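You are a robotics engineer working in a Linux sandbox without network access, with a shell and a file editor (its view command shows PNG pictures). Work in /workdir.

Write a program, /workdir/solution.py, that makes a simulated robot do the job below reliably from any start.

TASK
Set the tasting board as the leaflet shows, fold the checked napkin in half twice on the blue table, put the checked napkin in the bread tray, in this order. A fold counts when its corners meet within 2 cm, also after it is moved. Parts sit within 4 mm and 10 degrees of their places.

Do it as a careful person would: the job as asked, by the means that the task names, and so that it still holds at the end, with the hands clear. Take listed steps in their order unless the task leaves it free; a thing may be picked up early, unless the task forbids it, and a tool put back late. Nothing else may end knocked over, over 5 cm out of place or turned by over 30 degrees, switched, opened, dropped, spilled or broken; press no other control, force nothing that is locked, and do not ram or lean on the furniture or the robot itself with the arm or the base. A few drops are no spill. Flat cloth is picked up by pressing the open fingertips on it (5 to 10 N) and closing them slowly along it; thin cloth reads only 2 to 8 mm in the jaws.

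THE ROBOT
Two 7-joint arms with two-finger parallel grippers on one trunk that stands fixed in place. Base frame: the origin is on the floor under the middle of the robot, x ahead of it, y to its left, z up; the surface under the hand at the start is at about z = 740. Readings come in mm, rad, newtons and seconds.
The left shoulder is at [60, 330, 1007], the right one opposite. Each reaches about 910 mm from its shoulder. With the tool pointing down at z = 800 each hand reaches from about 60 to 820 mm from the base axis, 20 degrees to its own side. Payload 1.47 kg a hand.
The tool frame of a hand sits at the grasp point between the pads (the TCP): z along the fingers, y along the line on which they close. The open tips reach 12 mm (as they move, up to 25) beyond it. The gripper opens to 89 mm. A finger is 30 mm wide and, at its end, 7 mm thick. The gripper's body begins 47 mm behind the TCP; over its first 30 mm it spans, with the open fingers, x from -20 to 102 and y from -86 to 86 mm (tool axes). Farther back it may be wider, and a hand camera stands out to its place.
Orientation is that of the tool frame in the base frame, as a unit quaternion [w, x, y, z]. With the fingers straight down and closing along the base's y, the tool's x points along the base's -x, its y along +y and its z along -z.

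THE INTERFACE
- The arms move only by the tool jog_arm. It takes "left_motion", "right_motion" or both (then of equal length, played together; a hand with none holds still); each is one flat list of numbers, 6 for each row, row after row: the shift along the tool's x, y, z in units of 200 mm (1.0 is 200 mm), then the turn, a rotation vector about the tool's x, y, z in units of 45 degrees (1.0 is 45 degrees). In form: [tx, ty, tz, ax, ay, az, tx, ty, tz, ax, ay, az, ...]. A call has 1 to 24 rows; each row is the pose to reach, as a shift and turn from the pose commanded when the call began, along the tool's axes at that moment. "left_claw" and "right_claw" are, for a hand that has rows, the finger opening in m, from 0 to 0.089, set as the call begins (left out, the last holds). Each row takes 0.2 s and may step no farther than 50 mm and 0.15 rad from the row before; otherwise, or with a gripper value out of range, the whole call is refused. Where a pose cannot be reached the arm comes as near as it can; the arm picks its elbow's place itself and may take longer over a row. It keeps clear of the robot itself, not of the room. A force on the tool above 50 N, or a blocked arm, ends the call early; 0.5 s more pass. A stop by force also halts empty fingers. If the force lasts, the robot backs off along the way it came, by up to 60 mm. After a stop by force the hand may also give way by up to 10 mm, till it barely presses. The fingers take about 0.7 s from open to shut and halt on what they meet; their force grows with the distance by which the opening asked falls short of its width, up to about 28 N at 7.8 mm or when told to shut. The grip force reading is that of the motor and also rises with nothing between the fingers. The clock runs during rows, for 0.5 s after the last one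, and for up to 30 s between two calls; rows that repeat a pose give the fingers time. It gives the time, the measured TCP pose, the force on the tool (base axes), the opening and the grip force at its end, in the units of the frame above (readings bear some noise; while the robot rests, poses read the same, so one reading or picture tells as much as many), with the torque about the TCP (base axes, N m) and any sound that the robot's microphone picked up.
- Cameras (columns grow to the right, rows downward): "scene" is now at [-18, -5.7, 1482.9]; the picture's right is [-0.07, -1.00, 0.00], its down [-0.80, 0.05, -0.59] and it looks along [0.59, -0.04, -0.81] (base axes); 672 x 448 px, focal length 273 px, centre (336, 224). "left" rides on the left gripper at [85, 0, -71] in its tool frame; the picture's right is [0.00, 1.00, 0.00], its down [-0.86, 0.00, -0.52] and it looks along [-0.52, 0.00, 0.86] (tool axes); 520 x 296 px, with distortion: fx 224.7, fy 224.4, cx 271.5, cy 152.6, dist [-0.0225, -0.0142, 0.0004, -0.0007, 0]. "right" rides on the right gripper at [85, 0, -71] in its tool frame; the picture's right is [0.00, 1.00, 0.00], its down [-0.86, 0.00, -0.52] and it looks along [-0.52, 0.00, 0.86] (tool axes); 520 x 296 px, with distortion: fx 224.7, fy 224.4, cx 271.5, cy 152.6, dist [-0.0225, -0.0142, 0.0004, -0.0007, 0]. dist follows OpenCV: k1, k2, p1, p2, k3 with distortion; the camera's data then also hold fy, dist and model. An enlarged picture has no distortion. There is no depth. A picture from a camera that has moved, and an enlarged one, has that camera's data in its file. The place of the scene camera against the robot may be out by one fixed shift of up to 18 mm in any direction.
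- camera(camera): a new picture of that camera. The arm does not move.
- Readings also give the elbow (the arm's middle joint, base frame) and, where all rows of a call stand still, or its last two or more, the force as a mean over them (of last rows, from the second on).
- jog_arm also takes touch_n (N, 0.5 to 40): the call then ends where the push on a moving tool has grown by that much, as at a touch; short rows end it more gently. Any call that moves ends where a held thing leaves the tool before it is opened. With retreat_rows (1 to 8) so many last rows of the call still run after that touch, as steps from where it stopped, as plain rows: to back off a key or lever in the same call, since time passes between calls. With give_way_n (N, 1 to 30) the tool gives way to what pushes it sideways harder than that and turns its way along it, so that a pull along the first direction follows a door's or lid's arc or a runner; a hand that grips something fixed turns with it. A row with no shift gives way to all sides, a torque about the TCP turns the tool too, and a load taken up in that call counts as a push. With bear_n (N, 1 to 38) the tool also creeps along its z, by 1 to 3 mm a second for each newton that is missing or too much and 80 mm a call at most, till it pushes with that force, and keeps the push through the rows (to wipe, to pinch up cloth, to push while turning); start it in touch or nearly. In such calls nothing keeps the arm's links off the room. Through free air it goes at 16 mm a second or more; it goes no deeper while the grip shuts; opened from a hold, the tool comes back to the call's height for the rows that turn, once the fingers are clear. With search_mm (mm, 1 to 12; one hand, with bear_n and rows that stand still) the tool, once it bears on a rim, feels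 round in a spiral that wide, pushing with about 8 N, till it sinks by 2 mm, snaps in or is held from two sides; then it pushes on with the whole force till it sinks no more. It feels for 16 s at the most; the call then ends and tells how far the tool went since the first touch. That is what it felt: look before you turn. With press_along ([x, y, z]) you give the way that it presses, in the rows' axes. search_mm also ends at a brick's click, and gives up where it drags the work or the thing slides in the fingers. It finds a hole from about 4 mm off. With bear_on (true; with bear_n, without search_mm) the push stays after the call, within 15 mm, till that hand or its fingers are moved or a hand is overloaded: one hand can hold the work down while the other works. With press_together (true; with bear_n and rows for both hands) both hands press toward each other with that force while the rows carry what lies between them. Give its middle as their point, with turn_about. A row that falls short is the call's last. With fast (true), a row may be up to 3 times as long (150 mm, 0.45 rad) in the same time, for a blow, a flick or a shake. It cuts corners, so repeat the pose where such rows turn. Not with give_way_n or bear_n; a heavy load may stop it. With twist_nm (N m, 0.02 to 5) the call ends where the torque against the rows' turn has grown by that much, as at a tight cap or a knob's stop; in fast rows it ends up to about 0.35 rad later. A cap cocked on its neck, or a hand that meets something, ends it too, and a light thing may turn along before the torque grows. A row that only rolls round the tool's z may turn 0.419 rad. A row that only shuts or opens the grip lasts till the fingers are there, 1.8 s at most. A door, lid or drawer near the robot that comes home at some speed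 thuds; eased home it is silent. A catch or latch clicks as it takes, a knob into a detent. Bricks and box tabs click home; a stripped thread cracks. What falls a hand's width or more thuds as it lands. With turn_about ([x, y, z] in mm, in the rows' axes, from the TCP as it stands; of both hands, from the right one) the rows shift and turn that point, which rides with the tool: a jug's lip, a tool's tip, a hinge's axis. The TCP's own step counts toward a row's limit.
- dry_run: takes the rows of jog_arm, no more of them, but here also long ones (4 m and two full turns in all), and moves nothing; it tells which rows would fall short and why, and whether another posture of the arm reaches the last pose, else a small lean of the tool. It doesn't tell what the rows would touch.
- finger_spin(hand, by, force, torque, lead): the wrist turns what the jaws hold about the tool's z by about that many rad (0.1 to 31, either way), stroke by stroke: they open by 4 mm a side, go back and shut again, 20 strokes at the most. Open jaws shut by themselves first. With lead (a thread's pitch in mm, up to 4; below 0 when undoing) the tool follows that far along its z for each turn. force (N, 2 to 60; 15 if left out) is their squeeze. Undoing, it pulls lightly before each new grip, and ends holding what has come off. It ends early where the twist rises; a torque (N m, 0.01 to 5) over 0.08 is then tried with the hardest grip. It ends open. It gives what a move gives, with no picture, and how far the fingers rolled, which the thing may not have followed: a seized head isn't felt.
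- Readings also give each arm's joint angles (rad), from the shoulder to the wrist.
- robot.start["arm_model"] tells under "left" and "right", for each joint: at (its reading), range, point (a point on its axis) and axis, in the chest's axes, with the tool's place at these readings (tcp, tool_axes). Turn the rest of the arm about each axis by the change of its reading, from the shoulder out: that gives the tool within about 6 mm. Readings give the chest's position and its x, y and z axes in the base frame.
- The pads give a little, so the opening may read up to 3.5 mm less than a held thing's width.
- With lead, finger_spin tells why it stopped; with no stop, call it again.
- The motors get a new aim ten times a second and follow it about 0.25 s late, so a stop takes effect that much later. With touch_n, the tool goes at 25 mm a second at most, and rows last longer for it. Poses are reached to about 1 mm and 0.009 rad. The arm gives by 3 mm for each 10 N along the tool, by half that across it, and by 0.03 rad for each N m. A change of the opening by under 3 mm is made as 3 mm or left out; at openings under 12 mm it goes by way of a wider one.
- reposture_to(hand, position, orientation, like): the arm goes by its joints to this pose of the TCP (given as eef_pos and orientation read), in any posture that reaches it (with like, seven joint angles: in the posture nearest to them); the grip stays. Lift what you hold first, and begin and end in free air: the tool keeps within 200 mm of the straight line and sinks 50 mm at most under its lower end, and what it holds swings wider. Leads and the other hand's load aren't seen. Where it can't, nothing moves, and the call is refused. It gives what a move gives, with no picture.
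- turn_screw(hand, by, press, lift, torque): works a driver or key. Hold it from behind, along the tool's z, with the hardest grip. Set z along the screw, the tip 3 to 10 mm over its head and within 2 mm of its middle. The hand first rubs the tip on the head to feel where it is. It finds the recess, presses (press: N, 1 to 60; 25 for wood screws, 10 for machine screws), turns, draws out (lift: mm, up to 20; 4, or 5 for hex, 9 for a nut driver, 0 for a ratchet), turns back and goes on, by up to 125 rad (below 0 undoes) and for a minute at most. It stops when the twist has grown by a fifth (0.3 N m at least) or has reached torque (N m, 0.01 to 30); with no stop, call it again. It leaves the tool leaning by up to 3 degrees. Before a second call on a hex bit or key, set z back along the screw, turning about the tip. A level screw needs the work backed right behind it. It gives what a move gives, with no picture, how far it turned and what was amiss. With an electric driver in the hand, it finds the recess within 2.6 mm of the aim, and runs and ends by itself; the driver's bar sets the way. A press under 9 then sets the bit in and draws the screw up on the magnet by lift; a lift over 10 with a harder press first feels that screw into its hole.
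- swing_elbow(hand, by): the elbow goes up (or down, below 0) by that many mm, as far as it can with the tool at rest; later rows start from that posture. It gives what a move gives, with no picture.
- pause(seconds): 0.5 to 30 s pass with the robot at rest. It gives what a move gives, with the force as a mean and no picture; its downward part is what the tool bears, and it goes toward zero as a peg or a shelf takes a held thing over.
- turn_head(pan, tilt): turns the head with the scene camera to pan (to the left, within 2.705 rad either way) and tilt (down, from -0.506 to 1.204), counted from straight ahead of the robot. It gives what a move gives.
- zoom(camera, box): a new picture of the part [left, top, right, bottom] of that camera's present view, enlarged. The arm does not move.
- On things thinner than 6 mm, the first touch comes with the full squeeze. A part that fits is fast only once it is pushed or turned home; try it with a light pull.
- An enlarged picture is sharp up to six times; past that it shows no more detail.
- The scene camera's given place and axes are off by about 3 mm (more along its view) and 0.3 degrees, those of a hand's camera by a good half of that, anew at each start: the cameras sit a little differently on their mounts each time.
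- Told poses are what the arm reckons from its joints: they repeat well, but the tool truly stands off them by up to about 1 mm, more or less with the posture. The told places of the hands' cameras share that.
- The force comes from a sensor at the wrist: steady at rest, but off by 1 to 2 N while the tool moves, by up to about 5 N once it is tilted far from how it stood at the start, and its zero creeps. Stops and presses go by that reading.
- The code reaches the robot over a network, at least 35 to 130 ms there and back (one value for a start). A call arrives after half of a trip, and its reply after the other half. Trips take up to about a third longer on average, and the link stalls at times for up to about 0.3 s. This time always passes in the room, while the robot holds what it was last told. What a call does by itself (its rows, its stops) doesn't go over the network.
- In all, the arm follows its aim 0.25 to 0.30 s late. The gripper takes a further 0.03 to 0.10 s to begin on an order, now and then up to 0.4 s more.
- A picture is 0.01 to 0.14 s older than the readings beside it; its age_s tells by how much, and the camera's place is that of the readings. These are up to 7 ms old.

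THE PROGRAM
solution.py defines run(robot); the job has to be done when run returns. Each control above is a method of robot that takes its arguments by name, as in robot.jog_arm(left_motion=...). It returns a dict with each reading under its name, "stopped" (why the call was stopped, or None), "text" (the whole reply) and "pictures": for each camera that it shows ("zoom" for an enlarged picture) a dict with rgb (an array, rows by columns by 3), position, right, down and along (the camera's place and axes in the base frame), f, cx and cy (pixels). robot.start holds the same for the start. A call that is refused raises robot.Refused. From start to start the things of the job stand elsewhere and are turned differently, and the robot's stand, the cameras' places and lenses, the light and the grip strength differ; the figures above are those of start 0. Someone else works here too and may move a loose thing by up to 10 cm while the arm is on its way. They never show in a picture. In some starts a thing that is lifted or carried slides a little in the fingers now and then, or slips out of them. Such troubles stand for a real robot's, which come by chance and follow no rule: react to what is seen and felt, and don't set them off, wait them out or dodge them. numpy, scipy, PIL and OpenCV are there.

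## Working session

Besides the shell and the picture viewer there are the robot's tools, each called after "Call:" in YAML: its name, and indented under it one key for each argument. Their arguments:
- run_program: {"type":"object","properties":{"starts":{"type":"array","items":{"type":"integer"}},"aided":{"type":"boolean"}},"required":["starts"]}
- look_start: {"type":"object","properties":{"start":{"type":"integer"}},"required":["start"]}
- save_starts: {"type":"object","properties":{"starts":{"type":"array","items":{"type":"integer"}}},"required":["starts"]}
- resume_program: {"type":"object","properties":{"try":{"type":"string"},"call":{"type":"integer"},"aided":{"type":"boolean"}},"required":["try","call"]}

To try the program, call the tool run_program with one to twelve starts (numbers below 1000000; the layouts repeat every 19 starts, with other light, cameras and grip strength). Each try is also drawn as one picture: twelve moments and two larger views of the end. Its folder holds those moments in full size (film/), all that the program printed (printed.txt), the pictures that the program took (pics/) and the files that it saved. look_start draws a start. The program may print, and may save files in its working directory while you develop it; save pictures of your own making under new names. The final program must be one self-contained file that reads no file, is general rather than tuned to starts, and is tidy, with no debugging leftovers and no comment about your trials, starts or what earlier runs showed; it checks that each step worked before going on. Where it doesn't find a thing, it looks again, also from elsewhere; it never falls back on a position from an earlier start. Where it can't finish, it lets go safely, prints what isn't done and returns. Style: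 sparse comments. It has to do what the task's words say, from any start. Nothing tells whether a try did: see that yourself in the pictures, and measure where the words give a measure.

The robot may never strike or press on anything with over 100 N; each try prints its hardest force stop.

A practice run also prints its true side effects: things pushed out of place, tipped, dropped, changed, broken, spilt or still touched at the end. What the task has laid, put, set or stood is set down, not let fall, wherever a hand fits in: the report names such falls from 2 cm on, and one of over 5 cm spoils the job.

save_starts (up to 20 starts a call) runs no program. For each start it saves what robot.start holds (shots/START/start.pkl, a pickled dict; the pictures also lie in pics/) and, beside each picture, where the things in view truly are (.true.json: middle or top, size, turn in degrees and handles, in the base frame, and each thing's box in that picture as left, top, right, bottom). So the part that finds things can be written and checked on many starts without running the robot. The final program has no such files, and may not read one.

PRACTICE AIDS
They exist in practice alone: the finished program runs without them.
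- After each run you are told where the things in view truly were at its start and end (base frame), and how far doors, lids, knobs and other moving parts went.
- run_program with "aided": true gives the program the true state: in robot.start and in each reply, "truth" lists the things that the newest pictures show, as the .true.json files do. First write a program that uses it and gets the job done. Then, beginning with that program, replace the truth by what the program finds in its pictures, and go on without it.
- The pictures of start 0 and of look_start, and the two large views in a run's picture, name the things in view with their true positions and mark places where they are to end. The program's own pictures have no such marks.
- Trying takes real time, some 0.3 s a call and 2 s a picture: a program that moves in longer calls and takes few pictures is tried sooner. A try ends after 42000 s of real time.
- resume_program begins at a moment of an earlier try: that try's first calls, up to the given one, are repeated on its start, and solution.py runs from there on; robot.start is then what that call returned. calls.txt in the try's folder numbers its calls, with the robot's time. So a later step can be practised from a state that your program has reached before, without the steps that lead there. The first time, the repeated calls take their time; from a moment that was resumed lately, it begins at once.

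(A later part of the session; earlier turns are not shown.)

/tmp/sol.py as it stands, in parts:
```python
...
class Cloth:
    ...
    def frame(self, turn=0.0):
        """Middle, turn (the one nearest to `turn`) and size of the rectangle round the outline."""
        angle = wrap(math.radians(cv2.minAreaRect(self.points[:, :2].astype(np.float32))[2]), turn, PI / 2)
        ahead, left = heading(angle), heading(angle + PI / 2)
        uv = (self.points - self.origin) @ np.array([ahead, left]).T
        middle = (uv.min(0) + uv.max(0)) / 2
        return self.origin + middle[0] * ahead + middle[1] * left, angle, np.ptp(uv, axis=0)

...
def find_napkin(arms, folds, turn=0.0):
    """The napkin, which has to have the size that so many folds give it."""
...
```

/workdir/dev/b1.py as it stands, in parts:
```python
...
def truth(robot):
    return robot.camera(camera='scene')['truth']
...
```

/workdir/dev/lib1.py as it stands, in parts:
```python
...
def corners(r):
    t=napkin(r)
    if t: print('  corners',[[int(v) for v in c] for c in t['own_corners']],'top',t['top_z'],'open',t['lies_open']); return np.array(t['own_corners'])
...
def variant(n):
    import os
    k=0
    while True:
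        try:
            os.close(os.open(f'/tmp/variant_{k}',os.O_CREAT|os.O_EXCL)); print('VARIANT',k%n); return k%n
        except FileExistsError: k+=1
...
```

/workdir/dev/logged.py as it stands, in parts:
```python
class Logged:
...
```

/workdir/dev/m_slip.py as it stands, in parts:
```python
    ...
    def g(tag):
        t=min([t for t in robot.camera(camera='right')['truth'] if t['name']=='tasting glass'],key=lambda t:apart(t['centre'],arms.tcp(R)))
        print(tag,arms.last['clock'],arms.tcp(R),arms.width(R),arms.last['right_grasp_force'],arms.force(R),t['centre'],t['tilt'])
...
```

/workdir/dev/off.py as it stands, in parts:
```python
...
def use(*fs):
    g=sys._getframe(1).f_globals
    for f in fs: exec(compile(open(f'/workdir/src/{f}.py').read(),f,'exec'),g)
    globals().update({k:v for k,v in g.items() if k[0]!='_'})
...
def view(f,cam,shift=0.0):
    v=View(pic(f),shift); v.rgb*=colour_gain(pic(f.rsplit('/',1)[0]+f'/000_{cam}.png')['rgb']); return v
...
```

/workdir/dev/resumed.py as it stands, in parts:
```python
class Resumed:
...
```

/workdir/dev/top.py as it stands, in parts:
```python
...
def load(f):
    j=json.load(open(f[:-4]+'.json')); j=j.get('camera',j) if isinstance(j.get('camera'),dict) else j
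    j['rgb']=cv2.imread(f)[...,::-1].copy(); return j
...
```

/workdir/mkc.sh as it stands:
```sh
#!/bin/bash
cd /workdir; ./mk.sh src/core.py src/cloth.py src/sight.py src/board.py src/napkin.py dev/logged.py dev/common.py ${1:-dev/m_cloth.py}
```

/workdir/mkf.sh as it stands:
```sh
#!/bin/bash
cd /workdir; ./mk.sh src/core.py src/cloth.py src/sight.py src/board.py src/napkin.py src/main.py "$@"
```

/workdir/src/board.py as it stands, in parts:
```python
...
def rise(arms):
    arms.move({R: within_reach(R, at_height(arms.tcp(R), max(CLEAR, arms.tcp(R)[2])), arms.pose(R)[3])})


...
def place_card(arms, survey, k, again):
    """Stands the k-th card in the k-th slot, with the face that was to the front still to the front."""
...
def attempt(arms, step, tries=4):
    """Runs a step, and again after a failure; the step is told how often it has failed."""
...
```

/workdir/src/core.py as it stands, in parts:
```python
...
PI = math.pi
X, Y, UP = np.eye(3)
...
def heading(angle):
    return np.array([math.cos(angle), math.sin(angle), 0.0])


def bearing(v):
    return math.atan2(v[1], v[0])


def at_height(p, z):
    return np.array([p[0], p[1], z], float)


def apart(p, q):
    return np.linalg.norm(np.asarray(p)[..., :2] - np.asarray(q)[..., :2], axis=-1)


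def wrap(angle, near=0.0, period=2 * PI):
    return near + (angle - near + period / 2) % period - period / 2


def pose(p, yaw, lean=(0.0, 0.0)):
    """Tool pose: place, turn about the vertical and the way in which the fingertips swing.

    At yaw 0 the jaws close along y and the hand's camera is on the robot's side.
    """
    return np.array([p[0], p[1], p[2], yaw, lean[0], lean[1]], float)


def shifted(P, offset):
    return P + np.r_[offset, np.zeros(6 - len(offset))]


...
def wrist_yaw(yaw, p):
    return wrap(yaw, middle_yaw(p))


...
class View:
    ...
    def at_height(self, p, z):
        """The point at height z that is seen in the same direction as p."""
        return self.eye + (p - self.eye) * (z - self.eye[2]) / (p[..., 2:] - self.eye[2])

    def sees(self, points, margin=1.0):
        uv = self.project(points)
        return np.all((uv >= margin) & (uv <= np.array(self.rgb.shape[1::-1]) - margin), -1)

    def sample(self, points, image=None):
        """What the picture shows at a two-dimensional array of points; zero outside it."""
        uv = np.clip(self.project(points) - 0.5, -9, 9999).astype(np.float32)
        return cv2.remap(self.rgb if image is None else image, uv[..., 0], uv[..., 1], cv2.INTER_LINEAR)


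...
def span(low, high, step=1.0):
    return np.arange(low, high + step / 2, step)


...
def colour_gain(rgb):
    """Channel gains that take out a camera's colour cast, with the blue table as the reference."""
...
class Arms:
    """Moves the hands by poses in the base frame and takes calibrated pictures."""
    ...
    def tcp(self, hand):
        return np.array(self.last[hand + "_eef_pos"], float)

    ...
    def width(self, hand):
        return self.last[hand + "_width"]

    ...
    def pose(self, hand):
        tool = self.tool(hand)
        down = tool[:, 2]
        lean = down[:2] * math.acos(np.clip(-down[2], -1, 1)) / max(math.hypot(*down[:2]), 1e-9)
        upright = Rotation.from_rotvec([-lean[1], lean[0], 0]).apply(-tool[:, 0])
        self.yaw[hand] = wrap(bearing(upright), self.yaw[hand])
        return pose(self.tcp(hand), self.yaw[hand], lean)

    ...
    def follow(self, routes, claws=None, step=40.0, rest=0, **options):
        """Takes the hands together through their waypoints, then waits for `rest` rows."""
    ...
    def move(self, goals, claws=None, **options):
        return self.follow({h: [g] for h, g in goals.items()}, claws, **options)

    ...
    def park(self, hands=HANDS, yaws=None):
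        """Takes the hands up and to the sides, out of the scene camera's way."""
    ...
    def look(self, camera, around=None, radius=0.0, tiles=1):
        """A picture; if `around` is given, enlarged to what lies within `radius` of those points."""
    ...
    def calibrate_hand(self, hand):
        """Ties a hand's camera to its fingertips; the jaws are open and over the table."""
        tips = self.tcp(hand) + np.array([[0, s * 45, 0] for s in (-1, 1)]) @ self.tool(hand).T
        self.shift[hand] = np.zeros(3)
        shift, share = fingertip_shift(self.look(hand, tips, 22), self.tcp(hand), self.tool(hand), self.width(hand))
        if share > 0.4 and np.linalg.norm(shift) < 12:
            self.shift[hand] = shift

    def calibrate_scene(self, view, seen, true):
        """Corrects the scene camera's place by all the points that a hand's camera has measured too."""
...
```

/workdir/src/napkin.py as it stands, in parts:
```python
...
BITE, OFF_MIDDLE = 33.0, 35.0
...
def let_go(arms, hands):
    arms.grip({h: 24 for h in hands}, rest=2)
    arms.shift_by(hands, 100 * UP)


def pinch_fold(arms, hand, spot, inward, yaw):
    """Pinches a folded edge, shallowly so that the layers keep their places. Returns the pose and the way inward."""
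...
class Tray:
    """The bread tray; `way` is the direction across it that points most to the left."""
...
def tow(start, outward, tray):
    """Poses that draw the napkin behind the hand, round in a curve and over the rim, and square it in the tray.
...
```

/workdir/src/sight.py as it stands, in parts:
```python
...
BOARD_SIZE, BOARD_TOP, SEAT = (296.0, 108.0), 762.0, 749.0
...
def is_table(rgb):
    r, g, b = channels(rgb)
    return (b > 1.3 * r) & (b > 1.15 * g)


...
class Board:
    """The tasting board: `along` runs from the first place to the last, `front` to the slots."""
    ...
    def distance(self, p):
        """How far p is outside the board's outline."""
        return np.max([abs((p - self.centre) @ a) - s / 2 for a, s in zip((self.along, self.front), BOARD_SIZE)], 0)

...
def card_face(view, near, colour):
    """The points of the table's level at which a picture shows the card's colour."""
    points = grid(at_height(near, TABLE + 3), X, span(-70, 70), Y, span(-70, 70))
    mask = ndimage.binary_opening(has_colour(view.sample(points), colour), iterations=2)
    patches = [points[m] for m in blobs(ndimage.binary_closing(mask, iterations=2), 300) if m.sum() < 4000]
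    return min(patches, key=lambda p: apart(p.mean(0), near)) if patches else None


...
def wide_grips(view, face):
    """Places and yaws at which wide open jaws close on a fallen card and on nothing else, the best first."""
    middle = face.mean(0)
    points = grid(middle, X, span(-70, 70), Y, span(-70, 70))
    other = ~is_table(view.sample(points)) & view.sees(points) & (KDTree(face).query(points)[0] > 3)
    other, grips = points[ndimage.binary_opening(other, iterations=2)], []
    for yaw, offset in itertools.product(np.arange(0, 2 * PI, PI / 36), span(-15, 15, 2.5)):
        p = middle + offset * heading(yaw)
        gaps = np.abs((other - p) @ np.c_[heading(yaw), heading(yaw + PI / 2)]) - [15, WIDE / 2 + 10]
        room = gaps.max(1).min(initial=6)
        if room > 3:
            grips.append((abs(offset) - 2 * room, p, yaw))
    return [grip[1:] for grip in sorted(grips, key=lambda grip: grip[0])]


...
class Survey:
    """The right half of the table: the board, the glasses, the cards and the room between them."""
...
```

```bash
cd /workdir && cat dev/m_flat2.py; cat dev/m_slip.py; cat > /tmp/t.py <<'E'
import sys; sys.path.insert(0,'/workdir/dev')
from off import *
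use('core','cloth','sight','board')
import time
for f in ('361','366','472'):
    v=view(f'/workdir/runs/114_start123/pics/{f}_zoom.png','right')
    face=card_face(v,np.array([295,-255,740.]),'green')
    t=time.time(); g=wide_grips(v,face)
    print(f,face.mean(0).round(),len(g),round(time.time()-t,2),[(p[:2].round().tolist(),round(math.degrees(a))) for p,a in g[:4]])
E
python3 /tmp/t.py
```

```text
def run(robot):
    arms = Arms(Resumed(robot)); arms.yaw[R]=PI/2
    middle=np.array([278.8,-60.3,743.]); up=Y
    snap=lambda t: (arms.look('scene',middle+30*UP,10), print(t,arms.pose(R).round(3),arms.width(R),arms.force(R)))
    snap('gripped')
    foot = (middle - CARD_HEIGHT / 2 * up - 1.5 * UP - arms.tcp(R)) @ arms.tool(R)
    now = arms.pose(R)
    upright = shifted(now, np.r_[0, 0, 0, 0, PI / 2 * up[:2]])
    turn = [now + t * (upright - now) for t in np.linspace(0, 1, 14)]
    arms.move({R: pose(middle + 25 * UP - axes(now) @ foot, now[3], now[4:])}); snap('lift')
    arms.follow({R: [pose(middle + 25 * UP - axes(P) @ foot, P[3], P[4:]) for P in turn]}, step=15); snap('turned')
    print(arms.shift_by([R], -36 * UP, touch_n=2, step=4)); snap('touch')
    arms.shift_by([R], [0, 0, 0], rest=4, bear_n=2); snap('bear')
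    arms.grip({R: 56}); snap('open')
    arms.shift_by([R], 70 * UP, step=15); snap('up')


def run(robot):
    r=Resumed(robot); arms=Arms(r)
    def g(tag):
        t=min([t for t in robot.camera(camera='right')['truth'] if t['name']=='tasting glass'],key=lambda t:apart(t['centre'],arms.tcp(R)))
        print(tag,arms.last['clock'],arms.tcp(R),arms.width(R),arms.last['right_grasp_force'],arms.force(R),t['centre'],t['tilt'])
    P=arms.pose(R); print(P.round(2))
    pts=[(321,-152),(323,-140),(328,-128),(335,-118),(344,-110),(354,-106),(364,-104),(374,-104),(384,-104),(394,-107),(402,-112),(410,-120),(420,-130),(430,-140),(440,-150)]
    for i in range(0,len(pts),2):
        try: arms.follow({R:[pose([x,y,835.5],P[3]) for x,y in pts[i:i+2]]},step=15)
        except Failed as e: print(e); g('stop'); break
        g(i)
361 [ 295. -264.  743.] 18 0.23 [([303.0, -264.0], 0), ([303.0, -264.0], 180), ([305.0, -264.0], 0), ([305.0, -264.0], 180)]
366 [ 294. -258.  743.] 10 0.21 [([309.0, -258.0], 0), ([309.0, -258.0], 180), ([309.0, -257.0], 185), ([309.0, -257.0], 5)]
472 [ 295. -255.  743.] 12 0.24 [([308.0, -254.0], 185), ([308.0, -254.0], 5), ([310.0, -255.0], 0), ([310.0, -253.0], 5)]
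```

```bash
cd /workdir && python3 - <<'E'
s=open('src/sight.py').read()
s=s.replace('''    other = ~is_table(view.sample(points)) & view.sees(points) & (KDTree(face).query(points)[0] > 3)
''','''    bare = is_table(view.sample(points)) | is_table(view.sample(points + 13 * UP)) | ~view.sees(points)
    other = ~bare & (KDTree(face).query(points)[0] > 3)
''').replace("span(-15, 15, 2.5)):\n        p = middle","span(-20, 20, 2)):\n        p = middle").replace("min(initial=6)\n        if room > 3:","min(initial=3.5)\n        if room > 2:")
open('src/sight.py','w').write(s)
E
python3 /tmp/t.py
cat > dev/m_card.py <<'E'


_ff=fit_flat_card
def fit_flat_card(v,f,c):
    r=_ff(v,f,c); print('face',f.mean(0)[:2].round(),len(f),r and round(math.degrees(r[1]))); return r
def resumed_arms(robot):
    arms=Arms(Logged(Resumed(robot)))
    arms.yaw[R]=wrist_yaw(arms.pose(R)[3],arms.tcp(R))
    rise(arms); arms.move({R:pose([470,-420,1030],PI)},{R:89},rest=3)
    for c in ('scene',R): arms.gain[c]=colour_gain(robot.camera(camera=c)['pictures'][c]['rgb'])
    arms.calibrate_hand(R); return arms
def run(robot):
    arms=resumed_arms(robot)
    t=truth(robot,'tasting board'); print({k:t[k] for k in t if k!='box'})
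    board=Board(at_height(t.get('centre',t.get('top')),BOARD_TOP),wrap(math.radians(t['turn']),-PI/2,PI))
    import os
    k=int(open('/tmp/card_k').read())
    try: attempt(arms, lambda failures: place_card(arms, Survey(arms,board), k, failures), 2); arms.park([R]); print('DONE')
    except Failed as e: print('FAILED',e)
E
echo 3 > /tmp/card_k; python3 -c "
import json; 
for t in json.load(open('shots/9/pics/000_scene.true.json' if __import__('os').path.exists('shots/9/pics/000_scene.true.json') else __import__('glob').glob('shots/9/**/*scene.true.json',recursive=True)[0])): print(str(t)[:260])" | grep -i "board\|rack\|leaf"
```

```text
361 [ 295. -264.  743.] 58 0.34 [([303.0, -264.0], 0), ([303.0, -264.0], 180), ([305.0, -264.0], 0), ([305.0, -264.0], 180)]
366 [ 294. -258.  743.] 42 0.31 [([306.0, -258.0], 0), ([306.0, -258.0], 180), ([306.0, -257.0], 185), ([306.0, -257.0], 5)]
472 [ 295. -255.  743.] 48 0.32 [([305.0, -254.0], 185), ([305.0, -254.0], 5), ([307.0, -255.0], 0), ([307.0, -254.0], 5)]
```

```bash
cd /workdir && find shots/9 -name "*.true.json"; python3 -c "
import json,glob
j=json.load(open(glob.glob('shots/9/**/*scene.true.json',recursive=True)[0]))
print(type(j))
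for t in (j if isinstance(j,list) else sum([v for v in j.values() if isinstance(v,list)],[])): print(str(t)[:230])"
```

```text
shots/9/pics/000_scene.true.json
shots/9/pics/000_right.true.json
shots/9/pics/000_left.true.json
<class 'dict'>
{'name': 'beer tasting board', 'centre': [585.0, -340.0, 751.0], 'size': [296.0, 108.0, 22.0], 'yaw': 85.0, 'tilt': 0, 'foot_top_z': [740.0, 762.0], 'box': [432, 152, 545, 204]}
{'name': 'tasting glass', 'centre': [462.0, -175.0, 784.0], 'size': [53.0, 53.0, 88.0], 'yaw': 168.0, 'tilt': 0, 'foot_top_z': [740.0, 828.0], 'box': [421, 182, 448, 216]}
{'name': 'wheat beer card', 'centre': [270.0, -308.0, 770.0], 'size': [44.0, 3.0, 50.0], 'yaw': -90.0, 'tilt': 0, 'foot_top_z': [745.0, 795.0], 'box': [479, 272, 506, 282]}
{'name': 'tasting glass', 'centre': [337.0, -490.0, 784.0], 'size': [53.0, 53.0, 88.0], 'yaw': -4.0, 'tilt': 0, 'foot_top_z': [740.0, 828.0], 'box': [550, 240, 595, 273]}
{'name': 'pale beer card', 'centre': [270.0, -176.0, 770.0], 'size': [44.0, 3.0, 50.0], 'yaw': -90.0, 'tilt': 0, 'foot_top_z': [745.0, 795.0], 'box': [422, 266, 446, 275]}
{'name': 'tasting glass', 'centre': [335.0, -360.0, 784.0], 'size': [53.0, 53.0, 88.0], 'yaw': 42.0, 'tilt': 0, 'foot_top_z': [740.0, 828.0], 'box': [496, 235, 535, 268]}
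{'name': 'amber beer card', 'centre': [270.0, -374.0, 770.0], 'size': [44.0, 3.0, 50.0], 'yaw': -90.0, 'tilt': 0, 'foot_top_z': [745.0, 795.0], 'box': [507, 276, 536, 285]}
{'name': 'tasting glass', 'centre': [440.0, -444.0, 784.0], 'size': [53.0, 53.0, 88.0], 'yaw': 89.0, 'tilt': 0, 'foot_top_z': [740.0, 828.0], 'box': [524, 200, 563, 234]}
{'name': 'hoppy beer card', 'centre': [270.0, -242.0, 770.0], 'size': [44.0, 3.0, 50.0], 'yaw': -90.0, 'tilt': 0, 'foot_top_z': [745.0, 795.0], 'box': [450, 269, 476, 278]}
{'name': 'checked napkin', 'centre': [441.0, 81.0, 740.0], 'corners': [[233.0, -65.0, 741.0], [588.0, -124.0, 741.0], [641.0, 235.0, 741.0], [286.0, 294.0, 741.0]], 'top_z': 743.0, 'own_corners': [[286.0, 294.0, 741.0], [233.0, -6
{'name': 'blue table', 'top': [545.0, 70.0, 740.0], 'size': [1220.0, 700.0], 'yaw': -90.0}
{'name': 'bread tray', 'top': [476.0, 452.0, 745.0], 'size': [243.0, 243.0], 'yaw': -82.0}
{'name': 'leaflet', 'centre': [770.0, -222.0, 873.0], 'size': [420.0, 193.0, 265.0], 'yaw': -89.0, 'tilt': 0, 'foot_top_z': [740.0, 1005.0], 'box': [374, 31, 556, 158]}
```

```bash
cd /workdir && python3 - <<'E'
s=open('dev/m_card.py').read()
s=s.replace("""t=truth(robot,'tasting board'); print({k:t[k] for k in t if k!='box'})
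    board=Board(at_height(t.get('centre',t.get('top')),BOARD_TOP),wrap(math.radians(t['turn']),-PI/2,PI))
    import os
""","""arms.park([R],{R:1.5*PI}); t=truth(robot,'beer tasting board')
    board=Board(at_height(t['centre'],BOARD_TOP),math.radians(t['yaw']))
    seen=Survey(arms,board); arms.calibrate_scene(seen.view,seen.board.wells+seen.board.slots,board.wells+board.slots)
""")
open('dev/m_card.py','w').write(s)
E
./mkc.sh dev/m_card.py
```

```text
(no output)
```

Call:
resume_program:
  try: "114_start123"
  call: 306
  aided: true

```text
start 123: the program ran to its end; ended at 564 s after 117 calls; force stops 0; side effects: none; picture: runs/115_start123/film.png
truly, at the start (base frame, mm): beer tasting board middle [585.0, -340.0, 751.0], turned 85.0 degrees; tasting glass middle [462.0, -175.0, 784.0], turned 168.0 degrees; wheat beer card middle [270.0, -308.0, 770.0], turned -90.0 degrees; tasting glass middle [337.0, -490.0, 784.0], turned -4.0 degrees; pale beer card middle [270.0, -176.0, 770.0], turned -90.0 degrees; tasting glass middle [335.0, -360.0, 784.0], turned 42.0 degrees; amber beer card middle [270.0, -374.0, 770.0], turned -90.0 degrees; tasting glass middle [440.0, -444.0, 784.0], turned 89.0 degrees; hoppy beer card middle [270.0, -242.0, 770.0], turned -90.0 degrees; checked napkin middle [441.0, 81.0, 740.0], its own corners [[286.0, 294.0, 741.0], [233.0, -65.0, 741.0], [588.0, -124.0, 741.0], [641.0, 235.0, 741.0]], 100% lying open; blue table top [545.0, 70.0, 740.0], turned -90.0 degrees; bread tray top [476.0, 452.0, 745.0], turned -82.0 degrees; leaflet middle [770.0, -222.0, 873.0], turned -89.0 degrees
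truly, at the end (base frame, mm): beer tasting board middle [585.0, -340.0, 751.0], turned 85.0 degrees; tasting glass middle [579.0, -230.0, 793.0], turned 166.0 degrees; wheat beer card middle [616.0, -451.0, 774.0], turned 85.0 degrees; tasting glass middle [572.0, -301.0, 793.0], turned -3.0 degrees; pale beer card middle [622.0, -379.0, 774.0], turned 85.0 degrees; tasting glass middle [566.0, -373.0, 793.0], turned 41.0 degrees; amber beer card middle [629.0, -308.0, 774.0], turned 85.0 degrees; tasting glass middle [559.0, -446.0, 793.0], turned 89.0 degrees; hoppy beer card middle [633.0, -237.0, 774.0], turned -95.0 degrees; checked napkin middle [441.0, 81.0, 740.0], its own corners [[286.0, 294.0, 741.0], [233.0, -65.0, 741.0], [588.0, -124.0, 741.0], [641.0, 235.0, 741.0]], 100% lying open; blue table top [545.0, 70.0, 740.0], turned -90.0 degrees; bread tray top [476.0, 452.0, 745.0], turned -82.0 degrees; bread tray middle [476.0, 452.0, 755.0], turned -82.0 degrees; domed lid middle [430.0, 935.0, 748.0], turned -90.0 degrees
face [ 293. -258.] 2211 None
face [ 432. -293.] 1960 339
face [ 461. -300.] 1984 90
DONE
```

```bash
cd /workdir; for s in 121 119 122 120 124; do echo == $s; grep -n "carry\|put_in" runs/114_start$s/log.txt | grep -v "carry_along" | grep "jog" | tail -16 | cut -d: -f2- | sed 's/jog_ar//; s/<.*|//' | awk 'NR==1||NR>7' | cut -c1-90; done; cat dev/m_carry.py; cat dev/m_all.py
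```

```text
== 121
339  pinch l [584.1, 4.6, 766.0] F[1.6, -0.5, 7.5] w25.7
346  grip l [590.3, 11.5, 766.9] F[0.3, -0.7, 7.3] w10.0
347  pinch l [588.2, 14.1, 774.8] F[0.7, -0.3, 0.4] w2.4
348  carry l [475.9, 172.3, 786.5] F[0.5, -0.5, 0.4] w2.4
349  carry l [480.6, 243.0, 796.0] F[0.8, -0.2, 0.2] w2.4
351  carry l [489.9, 395.2, 817.6] F[0.6, -0.5, 0.1] w2.4
352  carry l [470.9, 520.8, 782.0] F[0.8, -0.3, 0.4] w2.4
353  grip l [470.9, 520.7, 781.9] F[0.8, -0.1, 0.2] w23.6
354  let_go l [470.5, 520.8, 883.1] F[0.4, 0.1, 0.3] w23.6
355  park r [260.0, -599.7, 959.8] F[-0.2, 1.0, 0.0] w23.6
== 119
491  pinch l [565.8, -31.5, 765.8] F[-1.2, -0.3, 8.6] w22.3
498  pinch l [569.5, -23.3, 774.3] F[-0.1, 0.1, 0.2] w10.3
499  carry l [452.7, 135.9, 787.4] F[0.1, 0.3, 0.1] w9.2
500  carry l [473.3, 158.5, 793.7] F[0.2, 0.3, 0.1] w8.7
502  carry l [597.8, 221.6, 816.8] F[0.1, 0.1, 0.2] w2.8
503  carry l [594.4, 385.3, 805.7] F[-0.1, 0.1, 0.1] w2.8
504  carry l [570.8, 413.8, 782.6] F[0.1, -0.4, 2.5] w2.8
505  grip l [571.1, 413.9, 781.7] F[0.1, 0.1, 0.0] w23.7
506  let_go l [570.8, 413.0, 882.3] F[-0.1, 0.2, 0.1] w23.7
507  park r [259.7, -600.3, 960.1] F[-0.9, 0.9, 1.0] w24.4
== 122
388  pinch l [577.5, -18.5, 766.4] F[-0.2, 0.1, 8.2] w26.3
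395  grip l [584.3, -11.1, 768.1] F[-1.3, -0.8, 8.4] w9.6
396  pinch l [582.3, -8.7, 774.0] F[0.3, 0.2, 0.7] w8.1
397  carry l [465.6, 149.1, 788.2] F[0.0, 0.3, 0.2] w3.0
398  carry l [565.2, 197.2, 797.2] F[0.0, 0.2, 0.0] w3.0
400  carry l [600.9, 349.3, 818.3] F[0.1, 0.0, 0.1] w3.0
401  carry l [525.3, 462.4, 783.6] F[0.3, -0.2, 0.2] w3.0
402  grip l [525.3, 462.3, 783.6] F[0.2, 0.1, -0.1] w24.1
403  let_go l [525.5, 461.5, 883.9] F[-0.1, 0.0, -0.1] w24.1
404  park r [260.3, -599.8, 959.9] F[0.1, 0.6, -0.3] w24.4
== 120
358  pinch l [570.6, -28.2, 766.8] F[-0.4, -0.9, 7.2] w24.0
365  grip l [577.1, -20.1, 766.9] F[-0.9, -0.7, 6.9] w4.4
366  pinch l [576.0, -19.2, 773.3] F[0.3, -0.4, 0.1] w3.6
367  carry l [444.7, 111.1, 786.7] F[0.2, -0.2, -0.1] w3.6
369  carry l [534.0, 227.2, 818.0] F[0.3, -0.2, -0.2] w3.6
370  carry l [474.4, 378.6, 805.5] F[0.6, -0.1, -0.3] w3.6
371  carry l [445.3, 398.8, 781.9] F[0.7, -0.3, 0.0] w4.0
372  grip l [445.2, 398.7, 781.9] F[0.3, 0.0, -0.4] w24.0
373  let_go l [444.8, 398.1, 882.2] F[0.1, -0.2, -0.5] w24.0
374  park r [259.9, -599.6, 960.1] F[0.8, 0.0, -0.1] w23.6
== 124
380  pinch l [589.9, 10.9, 766.1] F[-1.6, -0.4, 8.4] w25.6
387  grip l [596.3, 18.9, 767.6] F[-1.1, -1.3, 7.3] w10.4
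388  pinch l [594.9, 20.5, 775.5] F[0.1, 0.4, 1.7] w3.2
389  carry l [459.0, 179.9, 785.2] F[-0.1, -0.1, 0.0] w2.9
390  carry l [445.9, 249.3, 788.2] F[-0.3, -0.2, -0.1] w2.9
392  carry l [460.7, 404.0, 818.1] F[-0.3, -0.2, -0.1] w2.9
393  carry l [466.2, 549.0, 783.0] F[-0.1, -0.3, 0.6] w2.9
394  grip l [466.0, 549.3, 782.9] F[-0.2, 0.0, -0.1] w24.1
395  let_go l [465.1, 548.8, 882.6] F[0.0, 0.3, -0.3] w24.1
396  park r [259.9, -599.8, 960.1] F[0.4, -0.2, -0.2] w24.4


def spread(robot,tag,a):
    C=corners(robot)[[1,2,0,3]]; d=heading(a); c=np.cross(d,UP); I=lambda v:np.round(v).astype(int).tolist(); D=C[:3]-C[3]
    print(tag,f"{I(D@d)}{I(D@c)}".replace(' ',''),'=',round(max(np.linalg.norm(p-q) for p in C for q in C)),end=' ')
_ch=check_hold
def check_hold(arms,hands):
    print(*[arms.width(h) for h in hands],end=' ')
    if list(hands)==[L]: arms.look(L); spread(arms.robot,'',arms.pose(L)[3]+PI/2)
    _ch(arms,hands)
def run(robot):
    robot=Logged(Resumed(robot)); arms=Arms(robot)
    t=truth(robot,'bread tray'); arms.shift['scene']=at_height(np.array(t.get('top') or t['centre'])-Tray(arms.look('scene')).centre,0)
    arms.move({L:pose([400,250,900],1.5*PI)},{L:89},rest=2); arms.calibrate_hand(L); arms.park([L],{L:1.5*PI})
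    a=find_napkin(arms,2,PI/4).frame(PI/4)[1]; spread(robot,'FOLD',a); print()
    put_in_tray(arms,a); n=find_napkin(arms,2); m,b,s=n.frame(-PI/2); spread(robot,'TRAY',b)


def spread(robot,tag,a):
    C=corners(robot)[[1,2,0,3]]; d=heading(a); c=np.cross(d,UP); I=lambda v:np.round(v).astype(int).tolist(); D=C[:3]-C[3]
    print(tag,f"{I(D@d)}{I(D@c)}".replace(' ',''),'=',round(max(np.linalg.norm(p-q) for p in C for q in C)),end=' ')
_pt=put_in_tray
def put_in_tray(arms,a):
    spread(arms.robot,'FOLD',a); _pt(arms,a); spread(arms.robot,'TRAY',find_napkin(arms,2).frame(-PI/2)[1])
_run=run
def run(robot): _run(Logged(robot))
```

```bash
cd /workdir && for d in runs/102_* runs/11[0-3]_*; do echo -n "$(basename $d): "; grep -h "FOLD\|TRAY" $d/printed.txt | tr '\n' ' ' | cut -c1-150; echo -n "   w: "; grep "carry<\|pinch<pinch_fold" $d/log.txt 2>/dev/null| grep jog | grep -v "carry_along\|park\|let_go" | tail -5 | sed 's/.* w//' | tr '\n' ' '; echo; done
```

```text
102_start12: 2.0 2.4 [440.  50.] 2.0 2.4 FOLD [5,3,12][-7,-10,-4] = 12  2.8  [6,3,12][-7,-8,-4] = 13 2.8  [4,-2,10][-7,-7,-7] = 13 TRAY [5,-3,14][1,3,1] = 18 turn 
   w: 2.8 2.8 2.8 2.8 2.8 
102_start13: 2.0 2.3 [535.  50.] 2.0 2.3 FOLD [4,-1,11][-8,-11,-5] = 17  2.7  [4,-1,11][-10,-12,-6] = 17 2.7  [2,-5,10][-8,-7,-8] = 17 TRAY [0,-9,9][-2,-2,-2] = 20
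   w: 2.7 2.7 2.7 2.7 2.7 
102_start16: 2.0 2.0 [495.   0.] 2.4 2.0 FOLD [9,5,11][2,-6,-5] = 12  TRAY [6,1,8][10,9,-1] = 12 turn 10 out 0 [ 9. 20.] 
   w: 2.8 2.8 2.8 2.8 2.8 
102_start17: 2.0 2.0 [535.  35.] 2.4 2.0 FOLD [11,9,12][4,-1,-4] = 12  2.7  [12,9,12][4,0,-5] = 12 2.7  [12,7,11][3,-2,-5] = 12 TRAY [11,3,11][7,5,-1] = 13 turn -8
   w: 2.7 2.7 2.7 2.7 2.7 
102_start2: 2.2 2.2 [490. -55.] 2.5 2.2 FOLD [6,1,12][-3,-10,-6] = 13  
   w: 2.9 2.9 42.1 42.1 42.1 
102_start3: 2.5 2.2 [520.   0.] 2.5 2.2 FOLD [7,3,11][-1,-7,-4] = 12  10.4  [7,4,11][-3,-8,-5] = 13 2.9  [4,0,10][-1,-5,-5] = 12 TRAY [0,-5,7][3,-1,-2] = 14 turn 
   w: 10.4 2.9 2.9 2.9 3.2 
102_start5: 2.6 2.6 [490. -10.] 1.9 2.6 FOLD [4,1,12][-6,-9,-3] = 15  2.9  [5,2,13][-7,-8,-3] = 14 2.9  [3,-2,12][-6,-8,-5] = 16 TRAY [5,-4,15][1,2,2] = 20 turn 0
   w: 2.9 2.9 2.9 2.9 2.9 
102_start9: 2.2 1.9 [470.  30.] 1.9 1.9 FOLD [10,8,13][-3,-9,-3] = 14  3.0  [11,8,13][2,-1,-4] = 14 3.0  [12,7,12][3,0,-6] = 14 TRAY [10,2,12][11,10,2] = 15 turn 
   w: 3.0 3.0 3.0 3.0 3.0 
110_start110: FOLD [5,1,9][-2,-6,-7] = 11  3.2  [4,0,8][-3,-6,-7] = 11 3.2  [4,-1,8][-4,-6,-8] = 11 TRAY [-3,-6,5][-1,-4,-5] = 12  
   w: 3.2 3.2 3.2 3.2 3.2 
111_start110: FOLD [5,1,9][-2,-6,-7] = 11  10.0  [4,1,8][-2,-6,-7] = 11 2.8  [5,0,8][-2,-4,-8] = 11 TRAY [-5,-10,7][1,-2,-5] = 17  
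   w: 2.8 2.8 2.8 2.8 2.8 
112_start112:    w: 
112_start113: FOLD [13,10,12][7,-2,-4] = 15 TRAY [11,7,11][8,3,-4] = 14  
   w: 2.9 2.9 2.9 2.9 2.9 
112_start114:    w: 
112_start115: FOLD [10,7,11][-2,-7,-7] = 13 TRAY [1,-4,4][1,-2,-5] = 9  
   w: 2.9 2.9 2.9 2.9 2.9 
112_start116: FOLD [11,8,12][0,-5,-4] = 13 TRAY [8,1,11][3,0,-1] = 11  
   w: 3.0 3.0 3.0 3.0 3.0 
112_start117: FOLD [10,8,12][-1,-6,-3] = 13 TRAY [11,0,14][-2,-8,-2] = 15  
   w: 2.8 2.8 2.8 2.8 2.8 
112_start118: FOLD [12,8,11][4,-3,-6] = 13 TRAY [14,1,14][3,-4,-5] = 15  
   w: 10.3 2.3 2.3 2.3 2.3 
112_start119: FOLD [9,6,12][-4,-10,-3] = 13 TRAY [10,0,14][-2,-7,0] = 17  
   w: 2.3 2.3 2.3 2.3 2.3 
113_start119:    w: 
```

```bash
cd /workdir && for d in runs/100_* runs/101_*; do echo "$(basename $d): "; cut -c1-170 $d/printed.txt; done; cat dev/m_scan.py | head -50
```

```text
100_start12: 
[12,8,11,7,-3]
31 33 7 4 2 0 | 2.7 5.6 5.6 [1,0,-1,0,3] [0,0,0,0,3]
34 33 7 4 2 0 | 1.9 3.6 3.6 [1,0,0,-1,0] [0,-1,1,1,0]
31 33 7 4 2 0.08 | 1.5 4.8 4.8 [0,-2,-1,0,1] [-1,-2,0,1,0]
31 20 7 4 2 0 | 2.2 4.0 3.6 [1,1,0,-1,-1] [0,0,0,0,0]
37 33 7 4 2 0 | 1.8 3.2 3.2 [1,1,-1,-2,-1] [0,0,0,0,0]
31 33 4 4 2 0.08 | 1.6 3.2 3.2 [0,0,-1,0,0] [-1,-1,0,0,-2]
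34 20 7 4 2 0.08 | 21.4 2.0 2.0 [2,1,0,0,0] [-1,0,0,1,0]
28 33 7 4 2 0.08 | 1.4 3.2 3.2 [0,0,0,0,0] [1,0,1,-1,0]
31 45 7 4 2 0.08 | 1.5 3.2 3.2 [0,0,-1,-1,0] [0,0,0,0,0]
31 33 7 4 4 0 | 2.1 3.2 3.2 [0,0,-1,0,0] [-1,0,-1,-1,0]
101_start9: 
[12,8,11,10,1]
31 33 7 4 2 0 | 1.7 3.3 3.3 [1,-1,-1,3,8] [-1,-3,0,5,10]
34 33 7 4 2 0 | 1.8 3.0 3.0 [1,0,-1,-3,-1] [-1,-2,0,-1,-1]
31 33 7 4 2 0.08 | 1.3 10.4 10.4 [1,-2,-1,-1,-2] [0,-6,-1,0,-4]
31 20 7 4 2 0 | 1.5 2.2 2.2 [0,1,1,0,-2] [-1,1,1,1,-2]
37 33 7 4 2 0 | 2.0 3.0 3.0 [0,1,0,0,-2] [-1,0,1,0,-4]
31 33 4 4 2 0.08 | 1.7 9.2 9.2 [1,-1,-1,0,0] [0,-1,0,0,-1]
34 20 7 4 2 0.08 | 20.1 2.2 2.2 [0,1,0,0,-1] [-2,0,-1,1,-1]
28 33 7 4 2 0.08 | 1.1 4.4 3.3 [3,0,1,-2,1] [2,0,1,-1,1]
31 45 7 4 2 0.08 | 1.2 3.3 3.3 [1,-1,1,-1,-1] [-1,-1,0,-1,-1]
31 33 7 4 4 0 | 1.5 3.3 3.3 [2,1,1,-1,-1] [2,1,1,-1,-1]


def pinch3(arms,P,w,inward,F,step,lead):
    def at(d): return shifted(P,d*inward+(arms.tcp(L)[2]-P[2])*UP)
    arms.touch_down({L:P}); arms.move({L:at(0)},rest=2,bear_n=F)
    if lead: arms.play({L:[at(lead)]},bear_n=F)
    for g in np.linspace(w,3,math.ceil((w-3)/step)+1)[1:]:
        d=(w-g)/2+lead*(g>3)
        arms.play({L:[at(d)]},{L:g if g>3 else 0},bear_n=F)
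    arms.grip({L:0},rest=0); base=at(d); arms.move({L:shifted(base,12*UP)}); return base
def run(robot):
    r=Logged(Resumed(robot)); arms=Arms(r); I=lambda v:str(np.round(v).astype(int).tolist()).replace(' ','')
    t=truth(r,'bread tray'); arms.shift['scene']=at_height(np.array(t.get('top') or t['centre'])-Tray(arms.look('scene')).centre,0)
    middle, a, size = find_napkin(arms, 2, PI/4).frame(PI/4); inward,left=heading(a),heading(a+PI/2)
    O = at_height(middle - inward * size[0] / 2-left*size[1]/2, CLOTH + 6)
    def C(): 
        c=np.array([t for t in robot.camera(camera='left')['truth'] if 'napkin' in t['name']][0]['own_corners'],float)[[1,2,0,3]]
        c=c[:3]-c[3]; return np.r_[c@inward,-c[:2]@left]
    yaw=lambda: wrap(bearing(inward) + 1.5 * PI,1.75*PI)
    arms.move({L: pose(O+30*left + (SHUT + 120) * UP, yaw())}, {L: 89}, rest=1); arms.calibrate_hand(L)
    c0=C(); print(I(c0))
    for bite,off,F,step,lead,lean in SCAN:
        w=bite+9
        arms.move({L: pose(O+30*left + (SHUT + 70) * UP, yaw())}, {L: w}, rest=2)
        close = Cloth(arms.look(L), O, 110, 0.5)
        ends = [close.edge(O + s * left, -inward,35) for s in (25, 85)]
        left=unit(ends[1] - ends[0]); inward = np.cross(left, UP)
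        O=close.edge(ends[0]+35*inward-25*left,-left,25)-35*inward
        goal = fingertips_at(at_height(O,CLOTH+1) + (bite - w/2) * inward+off*left, yaw(), w, lean*inward[:2])
        base = pinch3(arms, goal, w, inward, F,step,lead)
        c1=C(); wd=arms.width(L)
        arms.follow({L:[shifted(base,20*UP-6*inward),shifted(base,50*UP-6*inward),shifted(base,15*UP-(bite+2)*inward)]},step=15)
        wd2=arms.width(L); arms.grip({L:24},rest=2); arms.shift_by([L],60*UP); c2=C()
        print(bite,off,F,step,lead,lean,'|',round(base[2]-765,1),wd,wd2,I(c1-c0),I(c2-c0)); c0=c2
        O=O-8*inward
SCAN=[(31,33,7,4,2,0),(34,33,7,4,2,0),(31,33,7,4,2,0.08),(31,20,7,4,2,0),(37,33,7,4,2,0),(31,33,4,4,2,0.08),(34,20,7,4,2,0.08),(28,33,7,4,2,0.08),(31,45,7,4,2,0.08),(31,33,7,4,4,0)]
```

```bash
cd /workdir; for s in 121 119 122; do grep -m1 "look<carry" runs/114_start$s/log.txt | cut -c1-100; done
cat > dev/m_tow2.py <<'E'


def offs(robot,tag,a):
    C=corners(robot)[[1,2,0,3]]; d=heading(a); c=np.cross(d,UP); I=lambda v:np.round(v).astype(int).tolist(); D=C[:3]-C[3]
    print(tag,f"{I(D@d)}{I(D@c)}".replace(' ',''),'=',round(max(np.linalg.norm(p-q) for p in C for q in C)),end=' ')
def run(robot):
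    global BITE,OFF_MIDDLE
    V=eval(open('/tmp/variants').read()); v=V[variant(len(V))]; print(v)
    BITE=v.get('bite',BITE); OFF_MIDDLE=v.get('off',OFF_MIDDLE)
    robot=Logged(Resumed(robot)); arms=Arms(robot)
    t=truth(robot,'bread tray'); arms.shift['scene']=at_height(np.array(t.get('top') or t['centre'])-Tray(arms.look('scene')).centre,0)
    arms.move({L:pose([400,250,900],1.5*PI)},{L:89},rest=2); arms.calibrate_hand(L); arms.park([L],{L:1.5*PI})
    tray=Tray(arms.look('scene')); middle,angle,size=find_napkin(arms,2,PI/4).frame(PI/4); offs(robot,'FOLD',angle)
    spot = middle - heading(angle) * size[0] / 2 + heading(angle - PI / 2) * OFF_MIDDLE
    for n in range(v.get('pinches',1)):
        if n: arms.move({L:shifted(base,8*UP-10*inward)}); let_go(arms,[L])
        base, inward = pinch_fold(arms, L, spot, heading(angle), angle + 1.5 * PI); print(arms.width(L),end=' ')
        if 2.7<arms.width(L)<6: break
    A=lambda: angle+arms.pose(L)[3]-base[3]
    offs(robot,'P',A()); print()
    route = tow(base, bearing(inward) + PI, tray)
    rim = max(1, int(np.argmax([tray.distance(P[:3]) < 75 for P in route])))
    if 'lift' in v:
        for P in route[rim:]:
            if tray.distance(P[:3])<0: P[2]=base[2]+np.interp(apart(P,route[-1]),*v['lift'])
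    arms.follow({L: route[:rim]}, step=20); print(arms.width(L),end=' '); offs(robot,'RIM',A())
    arms.follow({L: route[rim - 1:]}, step=v.get('step',8)); arms.look(L); offs(robot,'IN',A())
    let_go(arms,[L]); arms.look(L); arms.park([L],{L:1.5*PI}); offs(robot,'TRAY',find_napkin(arms,2).frame(-PI/2)[1])
E
echo "[{}, {'pinches':3,'lift':([0,50,100,140],[15,60,90,50])}, {'off':45,'bite':35}]" > /tmp/variants; ./mkc.sh dev/m_tow2.py
```

```text
325 jog_ar park<look<carry<put_in_tray | l [260.4, 599.7, 960.1] F[0.6, -0.2, 0.3] w16.0 | r [260.1,
476 jog_ar park<look<carry<put_in_tray | l [260.4, 599.5, 959.9] F[0.2, 0.2, 0.1] w16.1 | r [259.7, 
374 jog_ar park<look<carry<put_in_tray | l [260.1, 599.7, 959.9] F[0.0, 0.2, -0.2] w15.9 | r [260.3,
```

Call:
resume_program:
  try: "114_start121"
  call: 325
  aided: true

```text
start 121: the program ran to its end; ended at 507 s after 48 calls; force stops 0; side effects: none; picture: runs/116_start121/film.png
truly, at the start (base frame, mm): beer tasting board middle [686.0, -250.0, 751.0], turned -87.0 degrees; tasting glass middle [541.0, -137.0, 784.0], turned 119.0 degrees; wheat beer card middle [370.0, -308.0, 770.0], turned -90.0 degrees; tasting glass middle [467.0, -220.0, 784.0], turned 8.0 degrees; pale beer card middle [370.0, -175.0, 770.0], turned -90.0 degrees; tasting glass middle [556.0, -398.0, 784.0], turned 128.0 degrees; amber beer card middle [370.0, -374.0, 770.0], turned -90.0 degrees; tasting glass middle [412.0, -475.0, 784.0], turned 50.0 degrees; hoppy beer card middle [370.0, -242.0, 770.0], turned -90.0 degrees; checked napkin middle [555.0, 101.0, 740.0], its own corners [[361.0, 279.0, 741.0], [380.0, -83.0, 741.0], [740.0, -71.0, 741.0], [720.0, 292.0, 741.0]], 100% lying open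; blue table top [645.0, 70.0, 740.0], turned -90.0 degrees; bread tray top [496.0, 450.0, 745.0], turned -105.0 degrees; bread tray middle [496.0, 450.0, 755.0], turned -105.0 degrees
truly, at the end (base frame, mm): beer tasting board middle [687.0, -249.0, 751.0], turned -87.0 degrees; tasting glass middle [698.0, -140.0, 793.0], turned 118.0 degrees; wheat beer card middle [642.0, -143.0, 774.0], turned -87.0 degrees; tasting glass middle [702.0, -212.0, 793.0], turned 7.0 degrees; pale beer card middle [645.0, -215.0, 774.0], turned -87.0 degrees; tasting glass middle [710.0, -356.0, 793.0], turned 131.0 degrees; amber beer card middle [649.0, -287.0, 774.0], turned -87.0 degrees; tasting glass middle [706.0, -284.0, 793.0], turned 49.0 degrees; hoppy beer card middle [653.0, -359.0, 774.0], turned -87.0 degrees; checked napkin middle [498.0, 453.0, 748.0], its own corners [[572.0, 349.0, 747.0], [569.0, 352.0, 748.0], [577.0, 362.0, 752.0], [570.0, 362.0, 746.0]], 26% lying open; blue table top [645.0, 70.0, 740.0], turned -90.0 degrees; bread tray top [496.0, 450.0, 745.0], turned -105.0 degrees; bread tray middle [496.0, 450.0, 755.0], turned -105.0 degrees
{}
FOLD [11,9,10][-1,-5,-5] = 12 2.4 P [12,3,11][-2,-7,-5] = 12 
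2.4 RIM [12,2,11][-2,-7,-6] = 13 IN [11,0,14][0,-7,-4] = 15 TRAY [10,-1,13][0,-7,-4] = 15
```

Call:
resume_program:
  try: "114_start121"
  call: 325
  aided: true

```text
start 121: the program ran to its end; ended at 555 s after 90 calls; force stops 0; side effects: none; picture: runs/117_start121/film.png
truly, at the start (base frame, mm): beer tasting board middle [686.0, -250.0, 751.0], turned -87.0 degrees; tasting glass middle [541.0, -137.0, 784.0], turned 119.0 degrees; wheat beer card middle [370.0, -308.0, 770.0], turned -90.0 degrees; tasting glass middle [467.0, -220.0, 784.0], turned 8.0 degrees; pale beer card middle [370.0, -175.0, 770.0], turned -90.0 degrees; tasting glass middle [556.0, -398.0, 784.0], turned 128.0 degrees; amber beer card middle [370.0, -374.0, 770.0], turned -90.0 degrees; tasting glass middle [412.0, -475.0, 784.0], turned 50.0 degrees; hoppy beer card middle [370.0, -242.0, 770.0], turned -90.0 degrees; checked napkin middle [555.0, 101.0, 740.0], its own corners [[361.0, 279.0, 741.0], [380.0, -83.0, 741.0], [740.0, -71.0, 741.0], [720.0, 292.0, 741.0]], 100% lying open; blue table top [645.0, 70.0, 740.0], turned -90.0 degrees; bread tray top [496.0, 450.0, 745.0], turned -105.0 degrees; bread tray middle [496.0, 450.0, 755.0], turned -105.0 degrees
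truly, at the end (base frame, mm): beer tasting board middle [687.0, -249.0, 751.0], turned -87.0 degrees; tasting glass middle [698.0, -140.0, 793.0], turned 118.0 degrees; wheat beer card middle [642.0, -143.0, 774.0], turned -87.0 degrees; tasting glass middle [702.0, -212.0, 793.0], turned 7.0 degrees; pale beer card middle [645.0, -215.0, 774.0], turned -87.0 degrees; tasting glass middle [710.0, -356.0, 793.0], turned 131.0 degrees; amber beer card middle [649.0, -287.0, 774.0], turned -87.0 degrees; tasting glass middle [706.0, -284.0, 793.0], turned 49.0 degrees; hoppy beer card middle [653.0, -359.0, 774.0], turned -87.0 degrees; checked napkin middle [484.0, 459.0, 748.0], its own corners [[554.0, 352.0, 747.0], [551.0, 358.0, 748.0], [554.0, 370.0, 752.0], [554.0, 359.0, 746.0]], 26% lying open; blue table top [645.0, 70.0, 740.0], turned -90.0 degrees; bread tray top [496.0, 450.0, 745.0], turned -105.0 degrees; bread tray middle [496.0, 450.0, 755.0], turned -105.0 degrees
{'pinches': 3, 'lift': ([0, 50, 100, 140], [15, 60, 90, 50])}
FOLD [11,9,10][-1,-5,-5] = 12 9.5 2.7 2.7 P [10,-1,9][-4,-3,-8] = 12 
2.7 RIM [7,-5,9][-4,-1,-10] = 17 IN [2,-10,5][1,5,-3] = 18 TRAY [2,-11,7][3,2,-1] = 19
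```

Call:
resume_program:
  try: "114_start121"
  call: 325
  aided: true

```text
start 121: the program ran to its end; ended at 506 s after 49 calls; force stops 0; side effects: none; picture: runs/118_start121/film.png
truly, at the start (base frame, mm): beer tasting board middle [686.0, -250.0, 751.0], turned -87.0 degrees; tasting glass middle [541.0, -137.0, 784.0], turned 119.0 degrees; wheat beer card middle [370.0, -308.0, 770.0], turned -90.0 degrees; tasting glass middle [467.0, -220.0, 784.0], turned 8.0 degrees; pale beer card middle [370.0, -175.0, 770.0], turned -90.0 degrees; tasting glass middle [556.0, -398.0, 784.0], turned 128.0 degrees; amber beer card middle [370.0, -374.0, 770.0], turned -90.0 degrees; tasting glass middle [412.0, -475.0, 784.0], turned 50.0 degrees; hoppy beer card middle [370.0, -242.0, 770.0], turned -90.0 degrees; checked napkin middle [555.0, 101.0, 740.0], its own corners [[361.0, 279.0, 741.0], [380.0, -83.0, 741.0], [740.0, -71.0, 741.0], [720.0, 292.0, 741.0]], 100% lying open; blue table top [645.0, 70.0, 740.0], turned -90.0 degrees; bread tray top [496.0, 450.0, 745.0], turned -105.0 degrees; bread tray middle [496.0, 450.0, 755.0], turned -105.0 degrees
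truly, at the end (base frame, mm): beer tasting board middle [687.0, -249.0, 751.0], turned -87.0 degrees; tasting glass middle [698.0, -140.0, 793.0], turned 118.0 degrees; wheat beer card middle [642.0, -143.0, 774.0], turned -87.0 degrees; tasting glass middle [702.0, -212.0, 793.0], turned 7.0 degrees; pale beer card middle [645.0, -215.0, 774.0], turned -87.0 degrees; tasting glass middle [710.0, -356.0, 793.0], turned 131.0 degrees; amber beer card middle [649.0, -287.0, 774.0], turned -87.0 degrees; tasting glass middle [706.0, -284.0, 793.0], turned 49.0 degrees; hoppy beer card middle [653.0, -359.0, 774.0], turned -87.0 degrees; checked napkin middle [492.0, 454.0, 748.0], its own corners [[557.0, 345.0, 747.0], [553.0, 349.0, 748.0], [556.0, 354.0, 752.0], [555.0, 353.0, 746.0]], 26% lying open; blue table top [645.0, 70.0, 740.0], turned -90.0 degrees; bread tray top [496.0, 450.0, 745.0], turned -105.0 degrees; bread tray middle [496.0, 450.0, 755.0], turned -105.0 degrees
{'off': 45, 'bite': 35}
FOLD [11,9,10][-1,-5,-5] = 12 3.2 P [12,9,11][-2,-5,-5] = 12 
2.7 RIM [11,7,11][-1,-4,-6] = 12 IN [5,0,7][2,0,-3] = 9 TRAY [4,-1,7][1,-1,-4] = 10
```

```bash
cd /workdir; for s in 117 118 119; do grep -m1 "look<carry" runs/112_start$s/log.txt | cut -c1-60; done; echo "[{'off':45,'bite':35}]" > /tmp/variants; ./mkc.sh dev/m_tow2.py
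```

```text
341 jog_ar park<look<carry<put_in_tray | l [259.9, 600.1, 96
400 jog_ar park<look<carry<put_in_tray | l [259.7, 600.4, 95
383 jog_ar park<look<carry<put_in_tray | l [259.9, 600.6, 96
```

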